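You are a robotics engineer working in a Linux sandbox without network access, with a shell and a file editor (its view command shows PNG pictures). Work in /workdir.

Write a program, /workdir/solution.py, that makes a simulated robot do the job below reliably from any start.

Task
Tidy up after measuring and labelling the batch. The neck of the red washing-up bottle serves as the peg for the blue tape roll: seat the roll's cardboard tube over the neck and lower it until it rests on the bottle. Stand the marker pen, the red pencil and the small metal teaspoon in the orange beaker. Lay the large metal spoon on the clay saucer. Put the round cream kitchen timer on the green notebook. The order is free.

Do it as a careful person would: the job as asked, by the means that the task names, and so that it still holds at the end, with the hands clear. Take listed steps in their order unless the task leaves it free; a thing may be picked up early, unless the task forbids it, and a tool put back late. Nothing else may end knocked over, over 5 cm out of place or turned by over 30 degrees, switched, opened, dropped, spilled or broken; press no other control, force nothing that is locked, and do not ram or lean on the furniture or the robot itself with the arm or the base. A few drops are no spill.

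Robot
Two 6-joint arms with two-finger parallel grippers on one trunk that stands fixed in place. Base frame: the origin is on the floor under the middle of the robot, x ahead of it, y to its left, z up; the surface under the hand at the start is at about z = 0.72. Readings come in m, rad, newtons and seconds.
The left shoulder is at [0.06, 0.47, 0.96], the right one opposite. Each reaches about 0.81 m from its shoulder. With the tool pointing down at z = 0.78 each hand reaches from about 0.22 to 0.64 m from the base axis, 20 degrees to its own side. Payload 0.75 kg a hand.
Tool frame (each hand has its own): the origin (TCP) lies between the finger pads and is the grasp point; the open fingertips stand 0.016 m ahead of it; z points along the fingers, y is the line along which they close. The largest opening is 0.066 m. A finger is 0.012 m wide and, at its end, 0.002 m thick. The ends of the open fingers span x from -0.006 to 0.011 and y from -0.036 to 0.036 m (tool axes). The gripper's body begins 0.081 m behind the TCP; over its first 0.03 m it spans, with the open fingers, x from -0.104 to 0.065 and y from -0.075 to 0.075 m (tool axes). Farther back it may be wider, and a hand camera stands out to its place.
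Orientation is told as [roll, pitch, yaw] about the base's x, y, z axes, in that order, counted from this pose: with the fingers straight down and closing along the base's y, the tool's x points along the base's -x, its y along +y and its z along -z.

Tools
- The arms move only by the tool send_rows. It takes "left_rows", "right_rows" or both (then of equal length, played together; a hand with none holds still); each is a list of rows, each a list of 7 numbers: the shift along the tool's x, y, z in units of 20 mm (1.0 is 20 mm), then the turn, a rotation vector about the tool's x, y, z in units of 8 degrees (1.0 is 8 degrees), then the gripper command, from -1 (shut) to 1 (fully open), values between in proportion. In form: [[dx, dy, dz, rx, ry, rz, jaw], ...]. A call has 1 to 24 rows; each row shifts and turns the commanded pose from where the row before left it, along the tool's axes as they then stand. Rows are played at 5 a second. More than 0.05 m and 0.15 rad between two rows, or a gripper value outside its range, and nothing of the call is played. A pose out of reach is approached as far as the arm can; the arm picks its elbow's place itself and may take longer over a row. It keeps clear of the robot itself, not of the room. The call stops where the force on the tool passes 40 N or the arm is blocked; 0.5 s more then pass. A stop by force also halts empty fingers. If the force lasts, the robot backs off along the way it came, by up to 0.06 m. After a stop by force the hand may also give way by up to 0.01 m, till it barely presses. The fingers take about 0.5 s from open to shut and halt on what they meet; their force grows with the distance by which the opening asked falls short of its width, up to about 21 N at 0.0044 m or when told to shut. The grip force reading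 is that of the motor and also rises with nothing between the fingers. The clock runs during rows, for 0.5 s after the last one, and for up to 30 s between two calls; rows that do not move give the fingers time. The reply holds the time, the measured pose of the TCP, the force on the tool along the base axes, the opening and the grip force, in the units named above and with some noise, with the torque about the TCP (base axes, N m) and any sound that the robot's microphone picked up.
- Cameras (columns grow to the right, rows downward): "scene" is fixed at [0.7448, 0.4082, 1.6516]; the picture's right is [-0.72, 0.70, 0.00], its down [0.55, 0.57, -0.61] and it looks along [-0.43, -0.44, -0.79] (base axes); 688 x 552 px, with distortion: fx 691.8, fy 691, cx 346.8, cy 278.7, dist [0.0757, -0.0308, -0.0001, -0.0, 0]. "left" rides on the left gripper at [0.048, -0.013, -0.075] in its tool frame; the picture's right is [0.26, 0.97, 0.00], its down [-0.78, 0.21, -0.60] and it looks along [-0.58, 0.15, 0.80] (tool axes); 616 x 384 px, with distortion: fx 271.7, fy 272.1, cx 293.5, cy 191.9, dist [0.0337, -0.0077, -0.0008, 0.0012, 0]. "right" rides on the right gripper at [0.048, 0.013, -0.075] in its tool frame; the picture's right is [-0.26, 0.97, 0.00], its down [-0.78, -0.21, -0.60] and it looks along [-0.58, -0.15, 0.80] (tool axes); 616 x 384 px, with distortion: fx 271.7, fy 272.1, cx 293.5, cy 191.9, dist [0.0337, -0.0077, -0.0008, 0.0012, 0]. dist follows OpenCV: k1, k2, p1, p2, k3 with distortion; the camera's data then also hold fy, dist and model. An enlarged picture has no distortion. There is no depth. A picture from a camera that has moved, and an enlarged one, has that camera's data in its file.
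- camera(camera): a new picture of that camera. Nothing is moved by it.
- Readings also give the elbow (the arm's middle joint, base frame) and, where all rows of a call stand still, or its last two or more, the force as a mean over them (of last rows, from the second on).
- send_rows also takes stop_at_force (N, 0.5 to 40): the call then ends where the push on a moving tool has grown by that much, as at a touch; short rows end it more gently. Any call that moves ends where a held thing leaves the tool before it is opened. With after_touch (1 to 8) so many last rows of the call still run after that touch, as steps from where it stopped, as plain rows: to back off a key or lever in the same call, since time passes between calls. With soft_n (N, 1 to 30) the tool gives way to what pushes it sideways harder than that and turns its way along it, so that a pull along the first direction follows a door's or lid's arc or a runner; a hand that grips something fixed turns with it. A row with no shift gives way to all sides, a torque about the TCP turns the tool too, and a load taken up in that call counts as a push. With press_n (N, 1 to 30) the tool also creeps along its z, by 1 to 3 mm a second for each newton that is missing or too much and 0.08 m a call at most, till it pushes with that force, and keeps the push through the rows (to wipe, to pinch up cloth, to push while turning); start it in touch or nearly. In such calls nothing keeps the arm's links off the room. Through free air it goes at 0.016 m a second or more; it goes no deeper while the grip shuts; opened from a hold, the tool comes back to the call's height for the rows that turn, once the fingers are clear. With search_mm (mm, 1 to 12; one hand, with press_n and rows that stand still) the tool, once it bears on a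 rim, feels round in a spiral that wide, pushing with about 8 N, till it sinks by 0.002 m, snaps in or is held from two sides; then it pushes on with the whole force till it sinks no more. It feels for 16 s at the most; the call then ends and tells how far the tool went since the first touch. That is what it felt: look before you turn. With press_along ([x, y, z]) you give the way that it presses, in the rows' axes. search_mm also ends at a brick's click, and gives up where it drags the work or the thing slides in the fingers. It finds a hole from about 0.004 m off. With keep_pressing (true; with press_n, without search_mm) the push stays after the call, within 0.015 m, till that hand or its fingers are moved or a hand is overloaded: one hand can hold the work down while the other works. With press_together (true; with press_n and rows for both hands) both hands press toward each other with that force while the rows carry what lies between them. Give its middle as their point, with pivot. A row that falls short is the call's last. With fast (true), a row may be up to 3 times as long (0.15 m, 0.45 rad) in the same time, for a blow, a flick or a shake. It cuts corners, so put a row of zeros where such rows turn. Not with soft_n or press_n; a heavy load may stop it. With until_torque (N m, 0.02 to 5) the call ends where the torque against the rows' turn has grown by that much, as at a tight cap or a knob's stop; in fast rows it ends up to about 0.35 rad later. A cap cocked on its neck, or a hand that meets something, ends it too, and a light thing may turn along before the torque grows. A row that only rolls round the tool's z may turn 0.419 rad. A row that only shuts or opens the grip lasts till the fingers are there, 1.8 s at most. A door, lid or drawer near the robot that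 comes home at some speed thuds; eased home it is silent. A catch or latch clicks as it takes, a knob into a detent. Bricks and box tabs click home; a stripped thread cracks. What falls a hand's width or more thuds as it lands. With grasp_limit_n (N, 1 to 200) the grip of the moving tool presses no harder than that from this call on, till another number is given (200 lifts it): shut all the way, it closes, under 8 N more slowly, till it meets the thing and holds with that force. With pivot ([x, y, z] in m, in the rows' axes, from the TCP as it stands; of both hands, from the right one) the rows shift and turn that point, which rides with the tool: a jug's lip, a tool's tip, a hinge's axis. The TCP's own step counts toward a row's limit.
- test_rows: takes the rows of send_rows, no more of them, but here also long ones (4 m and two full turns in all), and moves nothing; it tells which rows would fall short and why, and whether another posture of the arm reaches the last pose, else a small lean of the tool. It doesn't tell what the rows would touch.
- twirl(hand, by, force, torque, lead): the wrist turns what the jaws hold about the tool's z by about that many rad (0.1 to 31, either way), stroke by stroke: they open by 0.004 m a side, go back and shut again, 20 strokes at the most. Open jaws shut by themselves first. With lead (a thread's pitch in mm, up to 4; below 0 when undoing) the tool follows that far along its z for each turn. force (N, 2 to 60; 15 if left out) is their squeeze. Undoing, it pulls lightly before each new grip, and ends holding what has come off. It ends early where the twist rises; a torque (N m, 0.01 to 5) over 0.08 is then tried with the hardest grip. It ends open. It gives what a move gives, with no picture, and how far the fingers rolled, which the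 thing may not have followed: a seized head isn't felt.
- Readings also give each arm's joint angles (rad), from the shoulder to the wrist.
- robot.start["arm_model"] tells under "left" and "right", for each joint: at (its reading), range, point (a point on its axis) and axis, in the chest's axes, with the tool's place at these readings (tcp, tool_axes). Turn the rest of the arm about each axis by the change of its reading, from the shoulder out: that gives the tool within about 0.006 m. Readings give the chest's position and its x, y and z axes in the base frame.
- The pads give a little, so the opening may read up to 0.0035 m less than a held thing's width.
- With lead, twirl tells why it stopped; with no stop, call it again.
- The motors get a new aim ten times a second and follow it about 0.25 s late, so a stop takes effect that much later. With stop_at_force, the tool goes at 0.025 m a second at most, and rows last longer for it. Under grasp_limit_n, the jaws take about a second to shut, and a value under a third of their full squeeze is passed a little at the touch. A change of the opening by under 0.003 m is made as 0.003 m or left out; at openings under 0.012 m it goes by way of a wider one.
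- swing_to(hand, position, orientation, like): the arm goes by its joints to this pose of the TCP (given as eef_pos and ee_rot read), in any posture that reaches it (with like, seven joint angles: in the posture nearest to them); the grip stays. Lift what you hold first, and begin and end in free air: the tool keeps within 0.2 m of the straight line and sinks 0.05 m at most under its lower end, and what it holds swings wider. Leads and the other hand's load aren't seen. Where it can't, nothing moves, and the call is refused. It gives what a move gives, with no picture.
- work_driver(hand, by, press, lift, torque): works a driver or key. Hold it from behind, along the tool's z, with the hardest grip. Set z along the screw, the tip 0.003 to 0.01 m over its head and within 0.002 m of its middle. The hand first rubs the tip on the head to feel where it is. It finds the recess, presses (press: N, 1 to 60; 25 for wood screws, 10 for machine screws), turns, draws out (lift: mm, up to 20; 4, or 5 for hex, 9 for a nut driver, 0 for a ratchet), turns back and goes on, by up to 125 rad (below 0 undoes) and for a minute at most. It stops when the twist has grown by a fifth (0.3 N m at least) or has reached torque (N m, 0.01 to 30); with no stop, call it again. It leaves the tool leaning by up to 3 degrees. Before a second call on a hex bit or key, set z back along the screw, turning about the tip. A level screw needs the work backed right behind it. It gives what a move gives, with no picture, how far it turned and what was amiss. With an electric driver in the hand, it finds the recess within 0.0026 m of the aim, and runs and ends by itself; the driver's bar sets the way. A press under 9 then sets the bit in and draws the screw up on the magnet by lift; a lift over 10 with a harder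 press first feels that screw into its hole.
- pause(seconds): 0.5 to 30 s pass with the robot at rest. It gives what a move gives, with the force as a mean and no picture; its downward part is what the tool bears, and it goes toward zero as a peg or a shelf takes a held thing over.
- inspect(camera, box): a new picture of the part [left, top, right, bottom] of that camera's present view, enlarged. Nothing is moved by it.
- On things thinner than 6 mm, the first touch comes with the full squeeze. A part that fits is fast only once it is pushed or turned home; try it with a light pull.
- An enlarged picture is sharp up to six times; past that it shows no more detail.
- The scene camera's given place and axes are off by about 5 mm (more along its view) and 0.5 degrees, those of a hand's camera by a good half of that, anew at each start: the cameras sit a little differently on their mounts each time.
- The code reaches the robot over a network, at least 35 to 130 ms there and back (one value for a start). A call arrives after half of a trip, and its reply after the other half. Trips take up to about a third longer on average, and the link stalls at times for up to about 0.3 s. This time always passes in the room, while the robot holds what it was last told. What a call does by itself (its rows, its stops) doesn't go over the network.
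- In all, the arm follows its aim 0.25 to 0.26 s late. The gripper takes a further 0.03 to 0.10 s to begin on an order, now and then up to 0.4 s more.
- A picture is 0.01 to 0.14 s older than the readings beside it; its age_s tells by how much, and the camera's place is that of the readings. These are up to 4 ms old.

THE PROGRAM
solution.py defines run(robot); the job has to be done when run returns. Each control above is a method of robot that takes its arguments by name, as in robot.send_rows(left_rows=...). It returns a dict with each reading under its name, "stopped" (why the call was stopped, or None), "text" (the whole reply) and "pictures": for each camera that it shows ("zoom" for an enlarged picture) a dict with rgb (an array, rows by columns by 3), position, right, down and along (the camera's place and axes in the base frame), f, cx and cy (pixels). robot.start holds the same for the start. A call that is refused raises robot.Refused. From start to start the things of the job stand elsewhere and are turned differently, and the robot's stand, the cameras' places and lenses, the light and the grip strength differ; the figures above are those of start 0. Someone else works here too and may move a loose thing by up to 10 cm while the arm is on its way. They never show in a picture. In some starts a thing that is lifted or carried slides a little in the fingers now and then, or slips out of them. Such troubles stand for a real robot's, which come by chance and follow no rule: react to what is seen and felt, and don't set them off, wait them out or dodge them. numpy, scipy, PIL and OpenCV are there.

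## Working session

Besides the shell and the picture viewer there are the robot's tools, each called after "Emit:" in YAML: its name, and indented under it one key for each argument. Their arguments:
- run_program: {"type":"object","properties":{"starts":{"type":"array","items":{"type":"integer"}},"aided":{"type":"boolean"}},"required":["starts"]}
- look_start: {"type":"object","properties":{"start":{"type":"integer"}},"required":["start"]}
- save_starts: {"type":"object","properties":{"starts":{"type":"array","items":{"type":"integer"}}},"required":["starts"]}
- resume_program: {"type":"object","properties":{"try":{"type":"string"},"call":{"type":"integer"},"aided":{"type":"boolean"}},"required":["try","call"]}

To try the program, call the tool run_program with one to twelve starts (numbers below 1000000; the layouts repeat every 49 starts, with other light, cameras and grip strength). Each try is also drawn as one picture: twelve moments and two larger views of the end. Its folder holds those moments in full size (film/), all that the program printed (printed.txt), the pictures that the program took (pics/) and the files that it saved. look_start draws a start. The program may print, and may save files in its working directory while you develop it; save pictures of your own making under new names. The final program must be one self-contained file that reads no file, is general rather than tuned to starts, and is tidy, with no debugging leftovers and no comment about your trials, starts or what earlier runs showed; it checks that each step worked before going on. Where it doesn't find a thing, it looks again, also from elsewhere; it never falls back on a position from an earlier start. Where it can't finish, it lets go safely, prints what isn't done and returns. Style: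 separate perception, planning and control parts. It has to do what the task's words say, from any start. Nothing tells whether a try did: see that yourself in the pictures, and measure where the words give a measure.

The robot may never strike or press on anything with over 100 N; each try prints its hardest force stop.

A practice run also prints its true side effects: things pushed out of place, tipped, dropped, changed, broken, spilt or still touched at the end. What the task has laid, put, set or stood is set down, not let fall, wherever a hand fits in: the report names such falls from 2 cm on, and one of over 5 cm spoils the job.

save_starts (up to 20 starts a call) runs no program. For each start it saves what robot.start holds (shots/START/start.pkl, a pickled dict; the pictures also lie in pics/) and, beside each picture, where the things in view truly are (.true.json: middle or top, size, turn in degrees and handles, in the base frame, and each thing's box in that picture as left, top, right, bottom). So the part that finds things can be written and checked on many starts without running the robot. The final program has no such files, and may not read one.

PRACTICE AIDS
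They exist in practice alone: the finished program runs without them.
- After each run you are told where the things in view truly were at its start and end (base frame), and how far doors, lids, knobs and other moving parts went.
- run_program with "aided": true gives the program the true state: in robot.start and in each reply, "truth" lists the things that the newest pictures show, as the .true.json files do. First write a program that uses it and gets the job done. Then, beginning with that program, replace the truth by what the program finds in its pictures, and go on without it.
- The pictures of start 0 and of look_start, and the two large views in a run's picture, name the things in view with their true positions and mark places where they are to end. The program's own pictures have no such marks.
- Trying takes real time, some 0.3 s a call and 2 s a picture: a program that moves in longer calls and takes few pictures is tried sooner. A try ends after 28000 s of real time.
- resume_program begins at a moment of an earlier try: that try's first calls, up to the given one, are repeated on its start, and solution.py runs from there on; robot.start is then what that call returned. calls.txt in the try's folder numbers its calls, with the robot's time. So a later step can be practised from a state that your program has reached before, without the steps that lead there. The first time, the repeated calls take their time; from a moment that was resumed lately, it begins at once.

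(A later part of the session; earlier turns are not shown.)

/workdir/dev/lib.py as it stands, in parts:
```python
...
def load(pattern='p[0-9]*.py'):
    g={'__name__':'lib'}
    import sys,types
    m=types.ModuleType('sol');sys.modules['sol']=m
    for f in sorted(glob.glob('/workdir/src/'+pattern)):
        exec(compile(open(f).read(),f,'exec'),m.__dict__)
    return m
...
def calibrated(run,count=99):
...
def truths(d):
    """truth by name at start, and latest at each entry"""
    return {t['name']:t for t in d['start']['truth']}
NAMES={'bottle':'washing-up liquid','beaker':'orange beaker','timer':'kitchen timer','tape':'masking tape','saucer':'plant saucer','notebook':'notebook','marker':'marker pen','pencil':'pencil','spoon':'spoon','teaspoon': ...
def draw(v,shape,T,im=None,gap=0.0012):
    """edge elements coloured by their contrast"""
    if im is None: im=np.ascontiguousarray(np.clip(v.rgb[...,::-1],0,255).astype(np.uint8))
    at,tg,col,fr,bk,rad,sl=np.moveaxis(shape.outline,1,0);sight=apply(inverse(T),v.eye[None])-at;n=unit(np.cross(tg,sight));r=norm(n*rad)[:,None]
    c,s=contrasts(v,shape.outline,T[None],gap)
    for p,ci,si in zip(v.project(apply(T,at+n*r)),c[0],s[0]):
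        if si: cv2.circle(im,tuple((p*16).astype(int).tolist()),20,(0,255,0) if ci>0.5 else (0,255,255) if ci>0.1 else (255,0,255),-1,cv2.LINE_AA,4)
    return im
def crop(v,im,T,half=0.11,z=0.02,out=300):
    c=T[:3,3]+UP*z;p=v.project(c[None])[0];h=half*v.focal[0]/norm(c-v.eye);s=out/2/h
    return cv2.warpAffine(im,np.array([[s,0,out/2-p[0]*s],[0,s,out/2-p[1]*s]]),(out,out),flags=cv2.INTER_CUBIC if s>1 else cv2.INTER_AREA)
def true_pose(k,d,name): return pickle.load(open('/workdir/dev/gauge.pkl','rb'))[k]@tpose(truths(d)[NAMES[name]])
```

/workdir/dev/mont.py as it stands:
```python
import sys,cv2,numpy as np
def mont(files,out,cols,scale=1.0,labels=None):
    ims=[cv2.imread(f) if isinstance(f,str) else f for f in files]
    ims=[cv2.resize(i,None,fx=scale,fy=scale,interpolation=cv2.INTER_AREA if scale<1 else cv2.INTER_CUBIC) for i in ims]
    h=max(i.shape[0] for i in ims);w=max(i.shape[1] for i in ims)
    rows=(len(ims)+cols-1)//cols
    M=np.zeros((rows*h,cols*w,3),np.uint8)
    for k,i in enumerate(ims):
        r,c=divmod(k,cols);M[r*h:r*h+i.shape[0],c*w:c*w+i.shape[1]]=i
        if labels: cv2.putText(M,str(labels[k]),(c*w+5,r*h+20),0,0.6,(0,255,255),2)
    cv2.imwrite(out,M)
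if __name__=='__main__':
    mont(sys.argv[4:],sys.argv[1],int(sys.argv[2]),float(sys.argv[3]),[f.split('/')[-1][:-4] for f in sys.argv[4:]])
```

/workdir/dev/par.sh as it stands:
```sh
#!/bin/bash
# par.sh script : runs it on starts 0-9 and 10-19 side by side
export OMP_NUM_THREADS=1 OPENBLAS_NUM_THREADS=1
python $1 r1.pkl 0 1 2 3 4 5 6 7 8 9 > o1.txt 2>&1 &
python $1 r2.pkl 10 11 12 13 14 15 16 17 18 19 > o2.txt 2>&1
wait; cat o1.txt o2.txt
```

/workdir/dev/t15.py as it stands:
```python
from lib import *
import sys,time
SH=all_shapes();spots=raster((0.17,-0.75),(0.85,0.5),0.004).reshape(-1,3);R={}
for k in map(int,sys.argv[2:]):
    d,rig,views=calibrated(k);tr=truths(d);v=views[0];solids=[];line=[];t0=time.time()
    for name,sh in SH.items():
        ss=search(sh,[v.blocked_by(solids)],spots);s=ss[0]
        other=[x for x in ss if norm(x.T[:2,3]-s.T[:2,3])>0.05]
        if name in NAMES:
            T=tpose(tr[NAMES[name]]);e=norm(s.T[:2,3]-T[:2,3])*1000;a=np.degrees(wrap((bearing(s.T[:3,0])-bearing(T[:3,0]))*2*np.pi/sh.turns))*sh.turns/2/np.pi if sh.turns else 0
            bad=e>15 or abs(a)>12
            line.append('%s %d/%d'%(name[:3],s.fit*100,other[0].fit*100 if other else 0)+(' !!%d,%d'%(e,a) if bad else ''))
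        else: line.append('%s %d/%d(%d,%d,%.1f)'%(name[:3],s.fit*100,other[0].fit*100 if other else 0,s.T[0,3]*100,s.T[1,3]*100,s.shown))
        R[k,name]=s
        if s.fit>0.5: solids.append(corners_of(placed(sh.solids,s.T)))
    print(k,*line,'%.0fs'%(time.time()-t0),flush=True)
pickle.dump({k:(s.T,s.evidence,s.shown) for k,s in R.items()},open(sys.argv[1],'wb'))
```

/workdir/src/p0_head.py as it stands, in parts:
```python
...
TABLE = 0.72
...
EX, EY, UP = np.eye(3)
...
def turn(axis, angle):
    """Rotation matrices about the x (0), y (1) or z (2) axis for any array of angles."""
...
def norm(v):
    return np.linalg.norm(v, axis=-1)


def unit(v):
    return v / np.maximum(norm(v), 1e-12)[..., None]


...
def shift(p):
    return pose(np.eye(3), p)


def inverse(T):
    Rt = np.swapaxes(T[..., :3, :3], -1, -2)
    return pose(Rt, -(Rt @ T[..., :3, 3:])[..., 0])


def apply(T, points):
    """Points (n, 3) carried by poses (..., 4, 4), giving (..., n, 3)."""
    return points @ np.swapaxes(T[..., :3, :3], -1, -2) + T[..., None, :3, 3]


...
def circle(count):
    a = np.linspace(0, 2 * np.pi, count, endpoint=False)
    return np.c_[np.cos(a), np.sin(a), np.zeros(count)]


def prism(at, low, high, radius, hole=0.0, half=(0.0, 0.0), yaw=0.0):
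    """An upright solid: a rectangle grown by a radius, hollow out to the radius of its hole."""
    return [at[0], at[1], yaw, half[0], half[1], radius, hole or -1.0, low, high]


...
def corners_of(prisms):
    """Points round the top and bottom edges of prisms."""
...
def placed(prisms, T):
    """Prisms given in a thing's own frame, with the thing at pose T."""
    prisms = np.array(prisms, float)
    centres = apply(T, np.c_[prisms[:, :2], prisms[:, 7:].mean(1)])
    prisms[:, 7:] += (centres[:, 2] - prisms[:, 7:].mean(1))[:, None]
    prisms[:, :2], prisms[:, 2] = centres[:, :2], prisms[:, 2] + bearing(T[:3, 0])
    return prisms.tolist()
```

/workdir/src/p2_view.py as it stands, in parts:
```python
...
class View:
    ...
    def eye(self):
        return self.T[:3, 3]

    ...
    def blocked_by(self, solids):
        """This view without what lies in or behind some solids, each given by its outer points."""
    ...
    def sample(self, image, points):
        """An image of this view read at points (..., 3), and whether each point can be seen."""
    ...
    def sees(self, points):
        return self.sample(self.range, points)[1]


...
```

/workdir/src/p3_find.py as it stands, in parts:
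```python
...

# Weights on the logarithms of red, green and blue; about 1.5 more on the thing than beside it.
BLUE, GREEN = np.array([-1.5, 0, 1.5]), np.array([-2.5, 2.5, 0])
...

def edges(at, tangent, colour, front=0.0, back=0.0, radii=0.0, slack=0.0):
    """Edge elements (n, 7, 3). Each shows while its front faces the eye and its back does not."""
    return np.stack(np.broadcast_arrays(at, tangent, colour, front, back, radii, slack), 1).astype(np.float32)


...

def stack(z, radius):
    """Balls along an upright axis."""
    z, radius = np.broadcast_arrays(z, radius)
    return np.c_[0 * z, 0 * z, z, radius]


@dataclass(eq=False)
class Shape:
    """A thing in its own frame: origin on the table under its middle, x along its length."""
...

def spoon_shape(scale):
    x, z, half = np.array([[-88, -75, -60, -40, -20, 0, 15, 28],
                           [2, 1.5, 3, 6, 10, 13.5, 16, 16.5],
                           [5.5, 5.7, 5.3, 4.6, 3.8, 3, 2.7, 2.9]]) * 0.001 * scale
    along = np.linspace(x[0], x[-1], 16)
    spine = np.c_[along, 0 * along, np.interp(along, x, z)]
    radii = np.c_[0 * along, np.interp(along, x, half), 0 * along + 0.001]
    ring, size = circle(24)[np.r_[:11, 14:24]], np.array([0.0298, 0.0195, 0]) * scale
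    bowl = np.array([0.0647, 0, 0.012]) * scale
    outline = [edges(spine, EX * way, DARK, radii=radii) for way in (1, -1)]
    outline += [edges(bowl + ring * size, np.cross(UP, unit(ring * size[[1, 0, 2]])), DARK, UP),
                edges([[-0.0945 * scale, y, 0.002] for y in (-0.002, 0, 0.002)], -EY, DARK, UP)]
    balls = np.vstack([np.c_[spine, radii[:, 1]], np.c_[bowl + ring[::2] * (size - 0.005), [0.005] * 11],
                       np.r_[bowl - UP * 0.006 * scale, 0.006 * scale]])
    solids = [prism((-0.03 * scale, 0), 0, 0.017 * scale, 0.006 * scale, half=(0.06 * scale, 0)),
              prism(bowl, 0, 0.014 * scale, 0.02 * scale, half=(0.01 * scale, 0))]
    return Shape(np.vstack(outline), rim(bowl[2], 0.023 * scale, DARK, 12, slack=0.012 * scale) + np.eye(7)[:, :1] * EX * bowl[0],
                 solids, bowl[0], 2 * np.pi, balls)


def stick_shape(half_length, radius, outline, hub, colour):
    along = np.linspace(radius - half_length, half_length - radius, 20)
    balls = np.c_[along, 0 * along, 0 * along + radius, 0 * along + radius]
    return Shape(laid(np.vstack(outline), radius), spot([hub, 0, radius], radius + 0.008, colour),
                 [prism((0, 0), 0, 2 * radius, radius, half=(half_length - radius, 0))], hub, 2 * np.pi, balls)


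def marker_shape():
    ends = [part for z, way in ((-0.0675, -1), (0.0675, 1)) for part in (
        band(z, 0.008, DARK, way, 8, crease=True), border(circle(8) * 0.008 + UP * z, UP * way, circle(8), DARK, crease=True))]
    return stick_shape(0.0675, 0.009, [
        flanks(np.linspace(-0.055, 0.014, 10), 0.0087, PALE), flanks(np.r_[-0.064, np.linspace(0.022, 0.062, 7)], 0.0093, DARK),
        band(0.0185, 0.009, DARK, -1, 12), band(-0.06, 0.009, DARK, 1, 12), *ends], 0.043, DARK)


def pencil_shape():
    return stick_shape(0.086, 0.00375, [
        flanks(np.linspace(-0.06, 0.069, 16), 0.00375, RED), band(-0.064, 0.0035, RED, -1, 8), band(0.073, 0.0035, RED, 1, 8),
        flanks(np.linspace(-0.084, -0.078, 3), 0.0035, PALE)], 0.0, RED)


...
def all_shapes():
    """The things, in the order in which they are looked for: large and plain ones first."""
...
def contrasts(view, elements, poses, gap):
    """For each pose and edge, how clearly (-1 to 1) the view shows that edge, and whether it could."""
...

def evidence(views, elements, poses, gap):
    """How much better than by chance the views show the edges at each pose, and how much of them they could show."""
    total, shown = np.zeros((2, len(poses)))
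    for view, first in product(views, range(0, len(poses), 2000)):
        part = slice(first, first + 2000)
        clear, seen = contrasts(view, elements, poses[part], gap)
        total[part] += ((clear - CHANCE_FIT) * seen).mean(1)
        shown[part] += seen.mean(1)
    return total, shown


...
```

View /workdir/dev/m.png

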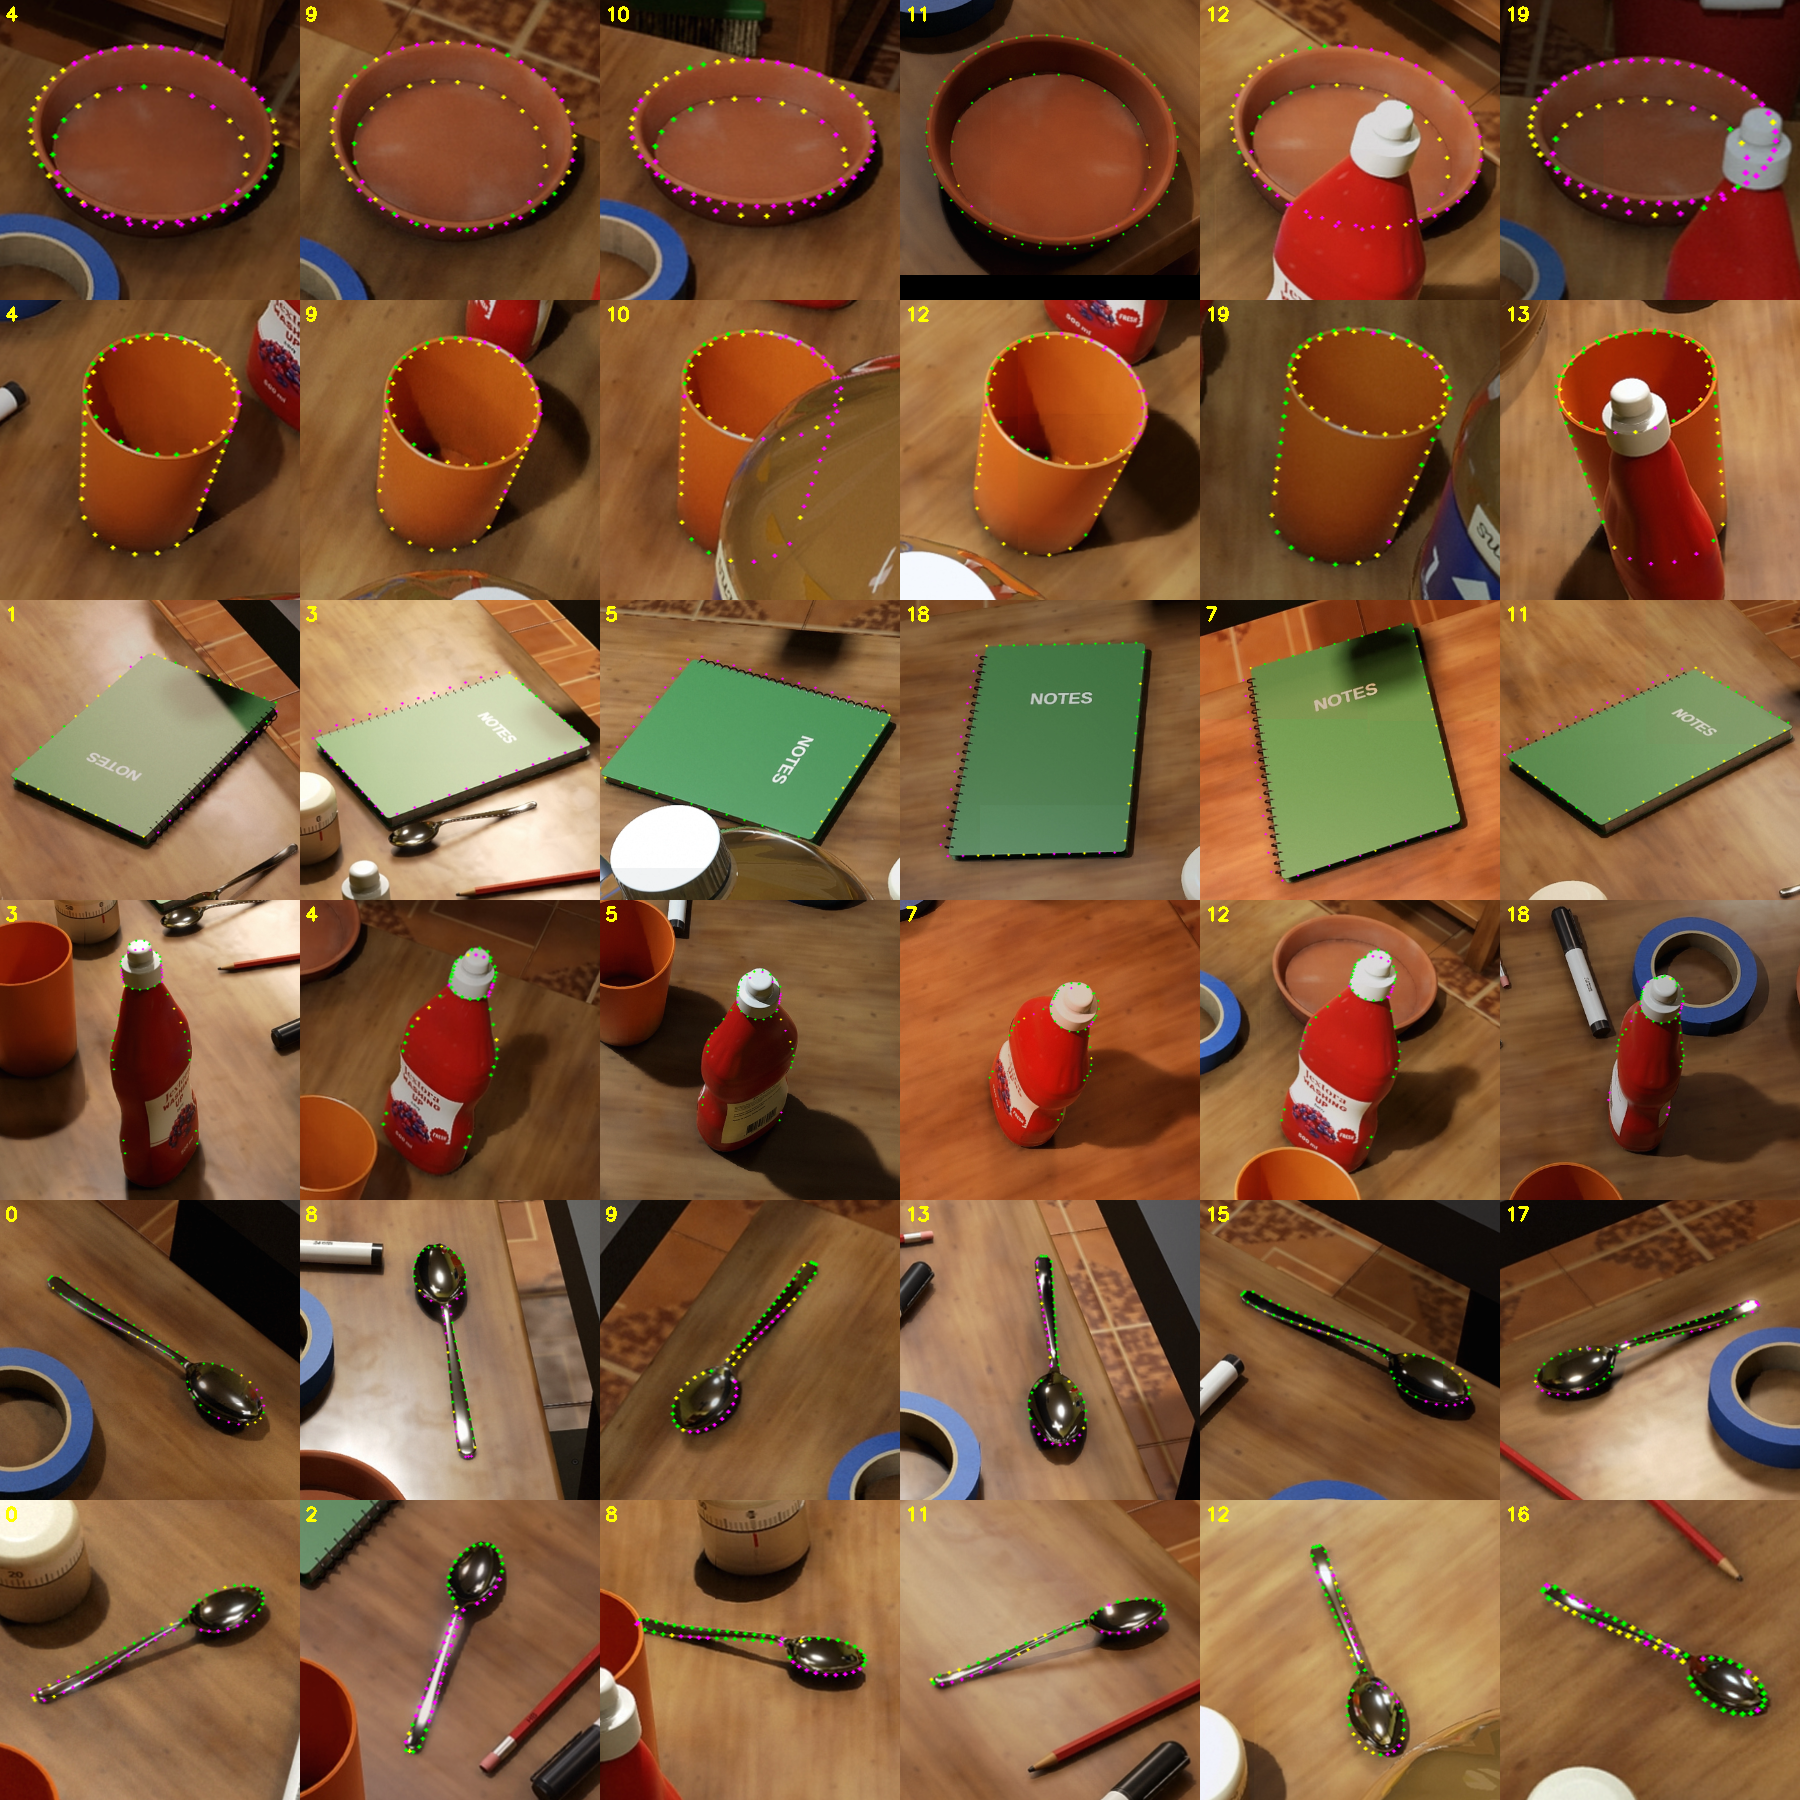

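```bash
cd /workdir/dev && cat > t18.py <<'EOF'
from lib import *
import sys
SH=all_shapes()
def diffs(v,E,T,gap):
    out=[]
    for c in range(3):
        e=E.copy();e[:,2]=np.eye(3)[c]*0.01;x,s=contrasts(v,e,T[None],gap);out.append(x[0]*100)
    return np.array(out).T,s[0]
D={}
for k in range(20):
    d,rig,views=calibrated(k);tr=truths(d)
    P={n:true_pose(k,d,n) for n in NAMES}
    for n in NAMES:
        sol=[corners_of(placed(SH[m].solids,P[m])) for m in ('bottle','beaker') if m!=n]
        for v in views[:9]:
            if v.cam=='scene' and v is not views[0]: continue
            if not v.sees(P[n][None,:3,3]).any() or (v.cam!='scene' and norm(P[n][:3,3]-v.eye)>0.45): continue
            x,s=diffs(v.blocked_by(sol),SH[n].outline,P[n],0.0025)
            D.setdefault((n,v.cam=='scene'),[]).append(np.where(s[:,None],x,np.nan))
pickle.dump(D,open('diffs.pkl','wb'))
EOF
python t18.py; cat > t19.py <<'EOF'
from lib import *
D=pickle.load(open('diffs.pkl','rb'));SH=all_shapes()
for n in ('beaker','saucer','notebook','spoon','teaspoon','timer','marker','pencil','tape','bottle'):
    E=SH[n].outline;key=np.c_[E[:,2],norm(E[:,3])>0,norm(E[:,4])>0,norm(E[:,5])>0,E[:,4,2]<-0.5,(E[:,0,2]*(norm(E[:,5])==0)*(n not in('spoon','teaspoon','marker','pencil'))).round(3)]
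    u,first,inv=np.unique(key,axis=0,return_index=True,return_inverse=True)
    for g in np.argsort(first):
        txt=''
        for sc in (True,False):
            x=np.array(D[n,sc])[:,inv.ravel()==g].reshape(-1,3);x=x[~np.isnan(x[:,0])]
            if not len(x): continue
            f=np.c_[x[:,0],x[:,0]-x[:,1],x[:,1]-x[:,2]]*100
            txt+=' | '+'  '.join('%4d %4d %4d'%tuple(np.percentile(f[:,c],[15,50,85])) for c in range(3))
        print('%-9s%3d'%(n,first[g]),txt)
EOF
echo "                 R(15,50,85)     R-G            G-B"; python t19.py
```

```text
                 R(15,50,85)     R-G            G-B
beaker     0  |  -36   -8   32    34   82  109    15   50   67 |    0   16   35     5   21   49    -1   19   52
beaker    32  |  -28    1   62    11   38   59    14   35   54 |   -5    9   36     5   17   40     4   21   37
beaker    52  |   -4   29   94    19   26   40     5   17   47 |  -23    6   40     7   20   35     4   14   22
beaker    68  |  -69  -38   -2    20   58   88   -47    8   48 |  -24   -2   15    14   37   75    18   45   76
saucer     0  |    8   52  133    -2   20   40   -11    4   36 |    0   29   93   -12    9   25   -22   -6   16
saucer    48  |   -8   18   84   -18   -5    0    -8   -2    4 |   -2   16   57   -27  -11    1   -20   -7    0
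notebook   0  |  -46  -12   97   -75  -41   -4   -10    0    8 |  -45  -15   19   -48  -34  -13   -11   -3    5
spoon      0  | -166  -70   18   -28  -16   -1   -40  -20    5 |  -81  -31    7   -13    0   10   -14    1   19
spoon     32  | -120  -53   37   -23  -11    3   -23    4   23 | -128  -61   12   -15    0   13   -15    6   27
teaspoon   0  | -105  -53   16   -24  -11    0   -30  -10    8 |  -77  -43    1   -16   -3    7   -21    2   21
teaspoon  32  | -124  -69   29   -19   -8    1   -21    0   20 |  -78  -46   -2   -15   -4   10   -12    5   29
timer      0  |   23   35   51   -34  -29  -24   -44  -35  -22 |    6   17   24   -25  -19  -15   -44  -36  -29
timer     24  |  -18   22   79   -28  -14    7   -32   -9   19 |   -8   10   36   -20  -11    1   -34  -16    1
timer     40  |   -3   34  106    -1    2   15    -1   11   37 |   -6   19   57    -6    0    4    -7    0   10
marker     0  |   32   60  129   -36  -28  -20   -42  -31  -18 |   16   40   82   -31  -25  -17   -44  -32  -21
marker    20  | -109  -67  -18   -25  -17   -7   -40  -25  -10 |  -83  -63  -20   -26  -16   -7   -40  -30  -16
marker    36  | -147 -102  -42    -7    6   23   -10    3   20 | -119  -80  -32     0    7   23    -3    6   29
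marker    60  | -141  -93  -60   -25  -15    0   -39  -25   -4 |  -94  -70  -45   -16   -8    0   -32  -24   -8
marker    68  | -137  -92  -56    -9    0   10   -24   -5   15 | -100  -76  -55   -14   -2    6   -26  -14    2
pencil     0  |    0   20   50    64   86  101   -32  -20   -6 |    7   17   32    38   53   74   -34  -25  -15
pencil    32  |  -35   -4   28    28   69   94   -31  -13   11 |   -5    5   20    25   44   63   -24  -10    9
pencil    48  |    8   30   58    -9    5   22   -42  -32  -15 |    8   24   41   -13   -8    0   -37  -29  -18
tape       0  |  -72  -50  -28   -75  -57  -40   -96  -79  -58 |  -73  -41  -16   -70  -50  -23   -88  -62  -33
tape      32  |   38   69   93    32   43   54    57   72   82 |   10   42   93    20   36   54    25   49   69
tape      64  |  -65  -25   32   -69  -58  -35   -92  -73  -53 |  -52  -22   -2   -71  -43  -19   -87  -52  -23
tape      68  | -134 -100  -41   -65  -50  -29   -98  -71  -13 | -121  -87  -41   -58  -40  -18   -86  -63  -29
bottle     0  |  -52    6   60    -2   62  100   -31   -9   19 |  -37   -2   35    30   73  106   -27    0   36
bottle    20  |  -20   35   74   -87  -39  -13   -58  -41    0 |   -6   15   50   -29  -11    2   -51  -41    9
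bottle    28  |  -16   18   38  -151 -105  -50   -27   -5   32 |  -30   19   45  -122  -86   -9   -37  -14   11
bottle    44  |   -4   25   69   -82  -32    0   -57  -32    0 |  -15    0   53   -33    0    8   -43   -2   12
bottle    60  |   22   53   89  -109  -43  -15   -59  -42  -15 |    0   28   78   -41  -26    6   -59  -37   -8
```

```bash
cd /workdir && python - <<'EOF'
p='src/p3_find.py';s=open(p).read()
a=s.index('# Weights on the');b=s.index('def stack(')
s=s[:a]+'''def colour(*ways):
    """One or two sets of weights on log red, green and blue, either of which rises by about 1.5 onto a thing."""
    return np.array([ways[0], ways[-1]], float)


BLUE, GREEN, RED, ORANGE = colour([-1.5, 0, 1.5]), colour([-4, 4, 0]), colour([2.5, -2.5, 0]), colour([4, -1, -3])
PALE, DARK = colour([-2.5, 0, 3.3]), colour([-2.3, 0, 0])
METAL, CLAY, DUSTY = colour([-2.5, 0, 0], [-2, 0, 3]), colour([7, -7, 0], [2.5, 0, 0]), colour([-5, 8, 0])


def edges(at, tangent, tint, front=0.0, back=0.0, radius=0.0, span=0.0, slack=0.0):
    """Edge elements (n, 8, 3). Each shows while its front faces the eye and its back does not. With a radius it is
    the side of a rod, which a span flattens. Slack is how far the real edge may be from it."""
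    sizes = np.multiply.outer(radius, EX) + np.multiply.outer(slack, EY)
    return np.stack(np.broadcast_arrays(at, tangent, *tint, front, back, span, sizes), 1).astype(np.float32)


def border(at, face, outward, tint, crease=False, slack=0.0):
    """The border of a face: a marking on it, or a crease that shows only against what lies behind."""
    return edges(at, np.cross(face, outward), tint, face, outward * crease, slack=slack)


def rim(z, radius, tint, count=24, crease=False, slack=0.0):
    """A circle on an upward face."""
    return border(circle(count) * radius + UP * z, UP, circle(count), tint, crease, slack)


def band(z, radius, tint, toward, count=16, crease=False, slack=0.0):
    """A circle round an upright wall, where the colour ends toward the top (1) or the bottom (-1)."""
    return border(circle(count) * radius + UP * z, circle(count), UP * toward, tint, crease, slack)


def flanks(z, radius, tint, span=0.0, slack=0.0):
    """Both sides of an upright body, which may be wider along x."""
    return np.vstack([edges(np.outer(z, UP), UP * way, tint, radius=radius, span=np.multiply.outer(span, EX), slack=slack)
                      for way in (1, -1)])


def laid(elements, height):
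    """Edges of an upright body after it is laid along the x axis at a height."""
    elements[:, [0, 1, 4, 5, 6]] = elements[:, [0, 1, 4, 5, 6]] @ turn(1, np.pi / 2).T
    elements[:, 0, 2] += height
    return elements


def spot(at, inner, outer, tint, count=8):
    """A patch of colour, told from a ring round it."""
    return edges(at + circle(count) * (inner + outer) / 2, np.cross(UP, circle(count)), tint, slack=(outer - inner) / 2)


'''+s[s.index('@dataclass(eq=False)'):]
a=s.index('def spoon_shape(');b=s.index('# ====',a)
s=s[:a]+'''def spoon_shape(scale):
    x, z, half = np.array([[-88, -75, -60, -40, -20, 0, 15, 28],
                           [2, 1.5, 3, 6, 10, 13.5, 16, 16.5],
                           [5.5, 5.7, 5.3, 4.6, 3.8, 3, 2.7, 2.9]]) * 0.001 * scale
    along = np.linspace(x[0], x[-1], 16)
    spine, width = np.c_[along, 0 * along, np.interp(along, x, z)], np.interp(along, x, half)
    ring, size = circle(24)[np.r_[:11, 14:24]], np.array([0.0298, 0.0195, 0]) * scale
    bowl, across = np.array([0.0647, 0, 0.012]) * scale, np.cross(UP, unit(ring * size[[1, 0, 2]]))
    outline = [edges(spine, EX * way, METAL, radius=0.001, span=np.outer(width - 0.001, EY), slack=slack)
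               for way in (1, -1) for slack in (0, 0.004)]
    outline += [edges(bowl + ring * size, across, METAL, UP), edges(bowl + ring * size, across, DARK, UP, slack=0.006),
                edges(np.array([[-0.0945 * scale, y, 0.002] for y in (-0.002, 0, 0.002)]), -EY, METAL, UP)]
    balls = np.vstack([np.c_[spine, width], np.c_[bowl + ring[::2] * (size - [0.005, 0.005, 0]), [0.005] * 11],
                       np.r_[bowl - UP * 0.006 * scale, 0.006 * scale]])
    solids = [prism((-0.03 * scale, 0), 0, 0.017 * scale, 0.006 * scale, half=(0.06 * scale, 0)),
              prism(bowl, 0, 0.014 * scale, 0.02 * scale, half=(0.01 * scale, 0))]
    return Shape(np.vstack(outline), spot(bowl, 0.012 * scale, 0.038 * scale, DARK, 12), solids, bowl[0], 2 * np.pi, balls)


def stick_shape(half_length, radius, outline, hub, tint):
    along = np.linspace(radius - half_length, half_length - radius, 20)
    balls = np.c_[along, 0 * along, 0 * along + radius, 0 * along + radius]
    return Shape(laid(np.vstack(outline), radius), spot([hub, 0, radius], 0, radius + 0.008, tint),
                 [prism((0, 0), 0, 2 * radius, radius, half=(half_length - radius, 0))], hub, 2 * np.pi, balls)


def marker_shape():
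    ends = [part for z, way in ((-0.0675, -1), (0.0675, 1)) for part in (
        band(z, 0.008, DARK, way, 8, crease=True), border(circle(8) * 0.008 + UP * z, UP * way, circle(8), DARK, crease=True))]
    return stick_shape(0.0675, 0.009, [
        flanks(np.linspace(-0.055, 0.014, 10), 0.0087, PALE), flanks(np.r_[-0.064, np.linspace(0.022, 0.062, 7)], 0.0093, DARK),
        band(0.0185, 0.009, DARK, -1, 12), band(-0.06, 0.009, DARK, 1, 12), *ends], 0.043, DARK)


def pencil_shape():
    return stick_shape(0.086, 0.00375, [
        flanks(np.linspace(-0.06, 0.069, 16), 0.00375, RED), band(-0.064, 0.0035, RED, -1, 8), band(0.073, 0.0035, RED, 1, 8),
        flanks(np.linspace(-0.084, -0.078, 3), 0.0035, PALE)], 0.0, RED)


def bottle_shape():
    z = np.array([10, 25, 105, 115, 125, 135, 145, 160, 175, 188]) * 0.001
    wide = np.array([39, 39, 39, 39, 39, 37, 34, 27, 20, 15]) * 0.001
    deep = np.array([25, 25, 25, 25, 25, 23, 21, 18.5, 16.5, 14]) * 0.001
    outline = [flanks(z, deep, RED, wide - deep, slack=0.002), flanks([0.197, 0.2, 0.204, 0.208], 0.015, PALE),
               band(0.195, 0.015, PALE, -1), rim(0.21, 0.015, PALE, 16, crease=True)]
    solids = [prism((0, 0), 0, 0.135, 0.025, half=(0.014, 0)), prism((0, 0), 0, 0.16, 0.022, half=(0.011, 0)),
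              prism((0, 0), 0, 0.18, 0.018, half=(0.006, 0)), prism((0, 0), 0, 0.21, 0.016), prism((0, 0), 0, 0.225, 0.01)]
    core = [flanks(z[2:], (wide + deep)[2:] / 2, RED, slack=0.012), flanks([0.2, 0.207], 0.015, PALE, slack=0.008)]
    return Shape(np.vstack(outline), np.vstack(core), solids, turns=np.pi)


def notebook_shape():
    half, along = np.array([0.0745, 0.105, 0]), np.linspace(-0.9, 0.9, 12)[:, None]
    sides = [border((out + along * np.cross(UP, out)) * half + UP * 0.013, UP, out, GREEN, slack=slack)
             for out in (EX, EY, -EX, -EY) for slack in (0.003, 0.012)]
    return Shape(np.vstack(sides), spot(UP * 0.013, 0.066, 0.135, GREEN, 24), [prism((0, 0), 0, 0.013, 0.003, half=half)], turns=np.pi)


def round_shape(outline, solids, balls=None):
    outline = np.vstack(outline)
    return Shape(outline, outline[::2], solids, balls=balls)


def all_shapes():
    """The things, in the order in which they are looked for: large and plain ones first."""
    wall = np.linspace(0.01, 0.105, 10)
    return {
        "bottle": bottle_shape(),
        "vinegar": round_shape(
            [band(0.178, 0.093, BLUE, -1, 48, slack=0.006), band(0.247, 0.093, BLUE, 1, 48, slack=0.006),
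             rim(0.39, 0.026, PALE, crease=True, slack=0.004), flanks([0.365, 0.375, 0.385], 0.026, PALE, slack=0.004)],
            [prism((0, 0), 0, 0.33, 0.096), prism((0, 0), 0, 0.36, 0.07), prism((0, 0), 0, 0.39, 0.03)]),
        "basin": round_shape(
            [rim(0.105, 0.16, BLUE * 2, 64, slack=0.008), rim(0.105, 0.13, PALE, 32, slack=0.045)],
            [prism((0, 0), 0, 0.11, 0.165), prism((0, 0), 0, 0.15, 0.12)]),
        "beaker": round_shape(
            [rim(0.115, 0.044, ORANGE, 32, crease=True), flanks(wall, 0.0355 + 0.074 * wall, ORANGE),
             band(0, 0.0355, ORANGE, -1, crease=True), rim(0.115, 0.0415, ORANGE, 24)],
            [prism((0, 0), 0, 0.06, 0.04, hole=0.033), prism((0, 0), 0.06, 0.115, 0.044, hole=0.039)]),
        "timer": round_shape(
            [rim(0.056, 0.029, PALE, 40, crease=True), spot(UP * 0.058, 0.018, 0.042, PALE, 16),
             flanks([0.037, 0.044, 0.051], 0.031, np.array([PALE[0], DARK[0]])),
             band(0.035, 0.031, DARK, 1, 24), band(0.033, 0.031, DARK, -1, 24)],
            [prism((0, 0), 0, 0.06, 0.031)], np.vstack([np.c_[circle(8) * 0.016 + UP * z, [0.015] * 8] for z in (0.015, 0.045)])),
        "tape": round_shape(
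            [rim(0.025, 0.056, BLUE, 32, crease=True), rim(0.025, 0.041, -BLUE, 32), flanks([0.006, 0.019], 0.056, BLUE),
             band(0, 0.056, BLUE, -1, 32, crease=True)],
            [prism((0, 0), 0, 0.025, 0.056, hole=0.038)],
            np.vstack([np.c_[circle(24) * 0.047 + UP * z, [0.009] * 24] for z in (0.007, 0.018)])),
        "saucer": round_shape(
            [rim(0.026, 0.075, CLAY, 48), rim(0.026, 0.075, CLAY, 24, slack=0.012), rim(0.006, 0.06, DUSTY, 24, crease=True)],
            [prism((0, 0), 0, 0.028, 0.075, hole=0.062)]),
        "notebook": notebook_shape(),
        "marker": marker_shape(),
        "pencil": pencil_shape(),
        "spoon": spoon_shape(1.0),
        "teaspoon": spoon_shape(0.741)}


'''+s[b:]
a=s.index('    at, tangent, colour, front');b=s.index('def evidence(')
s=s[:a]+'''    at, tangent, tint, other_tint, front, back, span, sizes = np.moveaxis(elements, 1, 0)
    poses = np.float32(poses)
    sight = np.float32(apply(inverse(poses), view.eye[None])) - at
    across = np.cross(tangent, sight)
    distance = np.sqrt(np.einsum("kni,kni->kn", across, across)) + np.float32(1e-6)
    across /= distance[..., None]
    radius = sizes[:, 0] + np.abs(along_each(across, span))
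    shows = (along_each(sight, front) >= 0) & (along_each(sight, back) <= 0) & (distance > 1.3 * radius)
    radius /= np.sqrt(np.maximum(1 - (radius / distance) ** 2, 0.4))
    gap = np.maximum(np.maximum(sizes[:, 1], np.float32(gap)), distance * np.float32(1.2 / view.focal[0]))
    offsets = np.stack([np.where(radius > 0, np.maximum(radius - gap, 0), -gap), radius + gap])
    tones, seen = view.sample(view.tones, apply(poses, at + across * offsets[..., None]))
    step = tones[0] - tones[1]
    return np.tanh(np.maximum(along_each(step, tint), along_each(step, other_tint))), shows & seen[0] & seen[1]


def along_each(vectors, directions):
    return np.einsum("kni,ni->kn", vectors, directions)


'''+s[b:]
open(p,'w').write(s)
p='dev/lib.py';s=open(p).read()
s=s.replace("at,tg,col,fr,bk,rad,sl=np.moveaxis(shape.outline,1,0)","at,tg,col,c2,fr,bk,sp,sl=np.moveaxis(shape.outline,1,0)").replace("r=norm(n*rad)[:,None]","r=(sl[:,0]+abs((n*sp).sum(1)))[:,None]")
open(p,'w').write(s)
EOF
cd dev; sed -i 's/d,rig,views=calibrated(k);tr/d,rig,views=calibrated(k,1);tr/; s/raster((0.17,-0.75)/raster((0.19,-0.75)/; s/            bad=e>15 or abs(a)>12/            bad=e>12 or (abs(a)>8 and name!="bottle")/' t15.py; ./par.sh t15.py
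```

```text
0 bot 76/0 vin 65/54(74,-30,0.2) bas 42/38(41,-27,1.0) bea 88/27 tim 66/35 tap 86/21 sau 87/39 not 97/0 mar 88/47 pen 82/0 !!16,-179 spo 82/64 tea 72/69 5s
1 bot 55/0 vin 81/63(73,-21,0.2) bas 42/59(41,-19,1.0) bea 91/25 tim 72/40 tap 81/28 sau 92/52 not 82/0 mar 82/41 pen 53/0 !!8,178 spo 78/66 tea 81/63 5s
2 bot 84/0 vin 69/46(67,-26,0.3) bas 46/0(66,-7,0.7) bea 81/43 tim 63/39 tap 83/27 sau 88/37 not 96/0 mar 88/33 pen 84/0 spo 88/61 tea 80/58 5s
3 bot 54/0 vin 88/60(73,-31,0.3) bas 50/46(42,-8,0.9) bea 95/36 tim 42/45 !!643,0 tap 74/30 sau 93/50 not 47/0 !!766,41 mar 52/38 !!476,-173 pen 42/41 !!545,74 spo 76/55 tea 63/0 !!546,8 5s
4 bot 85/0 vin 76/45(72,-30,0.5) bas 76/0(68,-57,0.6) bea 77/21 tim 66/58 tap 88/16 sau 80/41 not 99/0 mar 85/40 pen 90/0 spo 87/67 tea 87/80 5s
5 bot 69/0 vin 61/52(72,-20,0.5) bas 53/65(45,-26,0.7) bea 82/31 tim 42/33 !!310,0 tap 89/23 sau 89/58 not 55/0 !!285,-83 mar 81/38 pen 92/0 spo 78/0 tea 78/68 !!514,69 4s
6 bot 80/0 vin 53/50(72,9,0.1) bas 42/41(65,-24,0.7) bea 82/34 tim 61/41 tap 86/12 sau 84/45 not 98/0 mar 84/38 pen 87/0 spo 83/62 tea 85/52 5s
7 bot 77/0 vin 48/44(82,4,0.1) bas 40/38(43,16,0.9) bea 76/26 tim 64/41 tap 83/17 sau 80/38 not 99/0 mar 84/53 pen 91/0 spo 87/59 tea 86/70 4s
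8 bot 62/0 vin 76/52(72,-20,0.4) bas 78/49(67,-49,0.6) bea 92/31 tim 76/55 tap 76/18 sau 97/37 not 99/0 mar 65/48 pen 86/0 spo 81/81 tea 78/0 !!14,-9 5s
9 bot 73/0 vin 76/44(73,-20,0.5) bas 48/41(67,-44,0.4) bea 79/21 tim 64/38 tap 90/8 sau 75/38 not 99/0 mar 53/39 pen 88/0 spo 76/63 tea 75/69 5s
10 bot 82/0 vin 81/43(72,-30,0.5) bas 69/47(68,-57,0.4) bea 39/28 !!90,0 tim 67/38 tap 88/19 sau 79/45 not 99/0 mar 90/36 pen 86/0 spo 76/62 tea 87/62 5s
11 bot 75/0 vin 73/57(55,45,0.2) bas 56/80(41,-13,1.0) bea 91/39 tim 37/40 !!586,0 tap 25/22 !!135,0 sau 47/44 !!1005,0 not 64/46 !!336,73 mar 84/41 pen 88/0 spo 88/59 tea 61/60 !!508,-108 5s
12 bot 79/0 vin 69/44(73,-21,0.2) bas 54/45(42,1,0.9) bea 64/42 tim 64/36 tap 32/24 !!157,0 sau 45/40 !!16,0 not 99/0 mar 42/57 !!410,-14 pen 49/35 !!265,-93 spo 82/61 tea 76/66 !!581,-45 4s
13 bot 69/0 vin 78/55(72,-30,0.4) bas 86/0(66,-59,0.5) bea 95/30 tim 77/46 tap 75/12 sau 98/40 not 98/0 mar 80/38 pen 84/0 spo 85/63 tea 79/57 5s
14 bot 54/0 vin 86/59(77,-26,0.3) bas 74/0(72,-53,0.6) bea 87/30 tim 72/52 tap 75/20 sau 94/36 not 97/0 mar 59/62 pen 85/0 spo 78/59 tea 73/0 5s
15 bot 74/0 vin 66/50(73,-36,0.3) bas 49/45(75,-18,0.7) bea 83/29 tim 67/29 tap 89/27 sau 90/46 not 98/0 mar 85/31 pen 88/0 spo 74/74 tea 85/58 5s
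16 bot 70/0 vin 74/48(77,-25,0.5) bas 78/55(72,-53,0.5) bea 77/24 tim 66/36 tap 85/23 sau 75/38 not 99/0 mar 93/38 pen 79/0 spo 79/68 tea 80/70 5s
17 bot 73/0 vin 72/43(73,-21,0.2) bas 57/63(44,2,0.8) bea 76/44 tim 38/28 !!617,0 tap 18/17 !!92,0 sau 79/42 not 99/0 mar 41/37 !!534,-78 pen 54/50 !!326,-65 spo 61/53 !!455,3 tea 96/50 4s
18 bot 40/0 vin 70/50(72,-35,0.3) bas 44/41(43,-31,0.8) bea 70/32 tim 63/36 tap 76/18 sau 86/50 not 99/0 mar 93/55 pen 75/0 spo 71/62 tea 74/69 5s
19 bot 88/0 vin 86/42(73,-30,0.5) bas 86/0(68,-58,0.5) bea 85/24 tim 64/39 tap 84/29 sau 75/46 not 99/0 mar 84/32 pen 84/0 spo 76/60 tea 86/66 5s
```

```bash
cd /workdir/dev && cat > t20.py <<'EOF'
from lib import *
R={**pickle.load(open('r1.pkl','rb')),**pickle.load(open('r2.pkl','rb'))};G=pickle.load(open('gauge.pkl','rb'))
SH=all_shapes();ims=[];lab=[]
V={6:(.731,-.307),7:(.731,-.257),11:(.731,-.207),2:(.681,-.257),17:(.731,-.207),13:(.731,-.307),0:(.731,-.307),16:(.781,-.257)}
for k,xy in V.items():
    d,rig,views=calibrated(k);T=G[k]@shift([*xy,TABLE]);B=T@shift([-0.05,-0.277,0])
    vs=[v for v in views if v.cam!='scene']
    sh=[evidence([v],SH['basin'].outline,B[None],0.003)[1][0]+evidence([v],SH['vinegar'].outline,T[None],0.003)[1][0] for v in vs]
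    for v in [views[0],vs[np.argmax(sh)]]:
        im=draw(v,SH['basin'],B);im=draw(v,SH['vinegar'],T,im);ims.append(crop(v,im,T@shift([-0.02,-0.15,0]),0.33,0.15,440));lab.append(k)
mont(ims,'m.png',4,1,lab)
EOF
python t20.py
```

```text
(no output)
```

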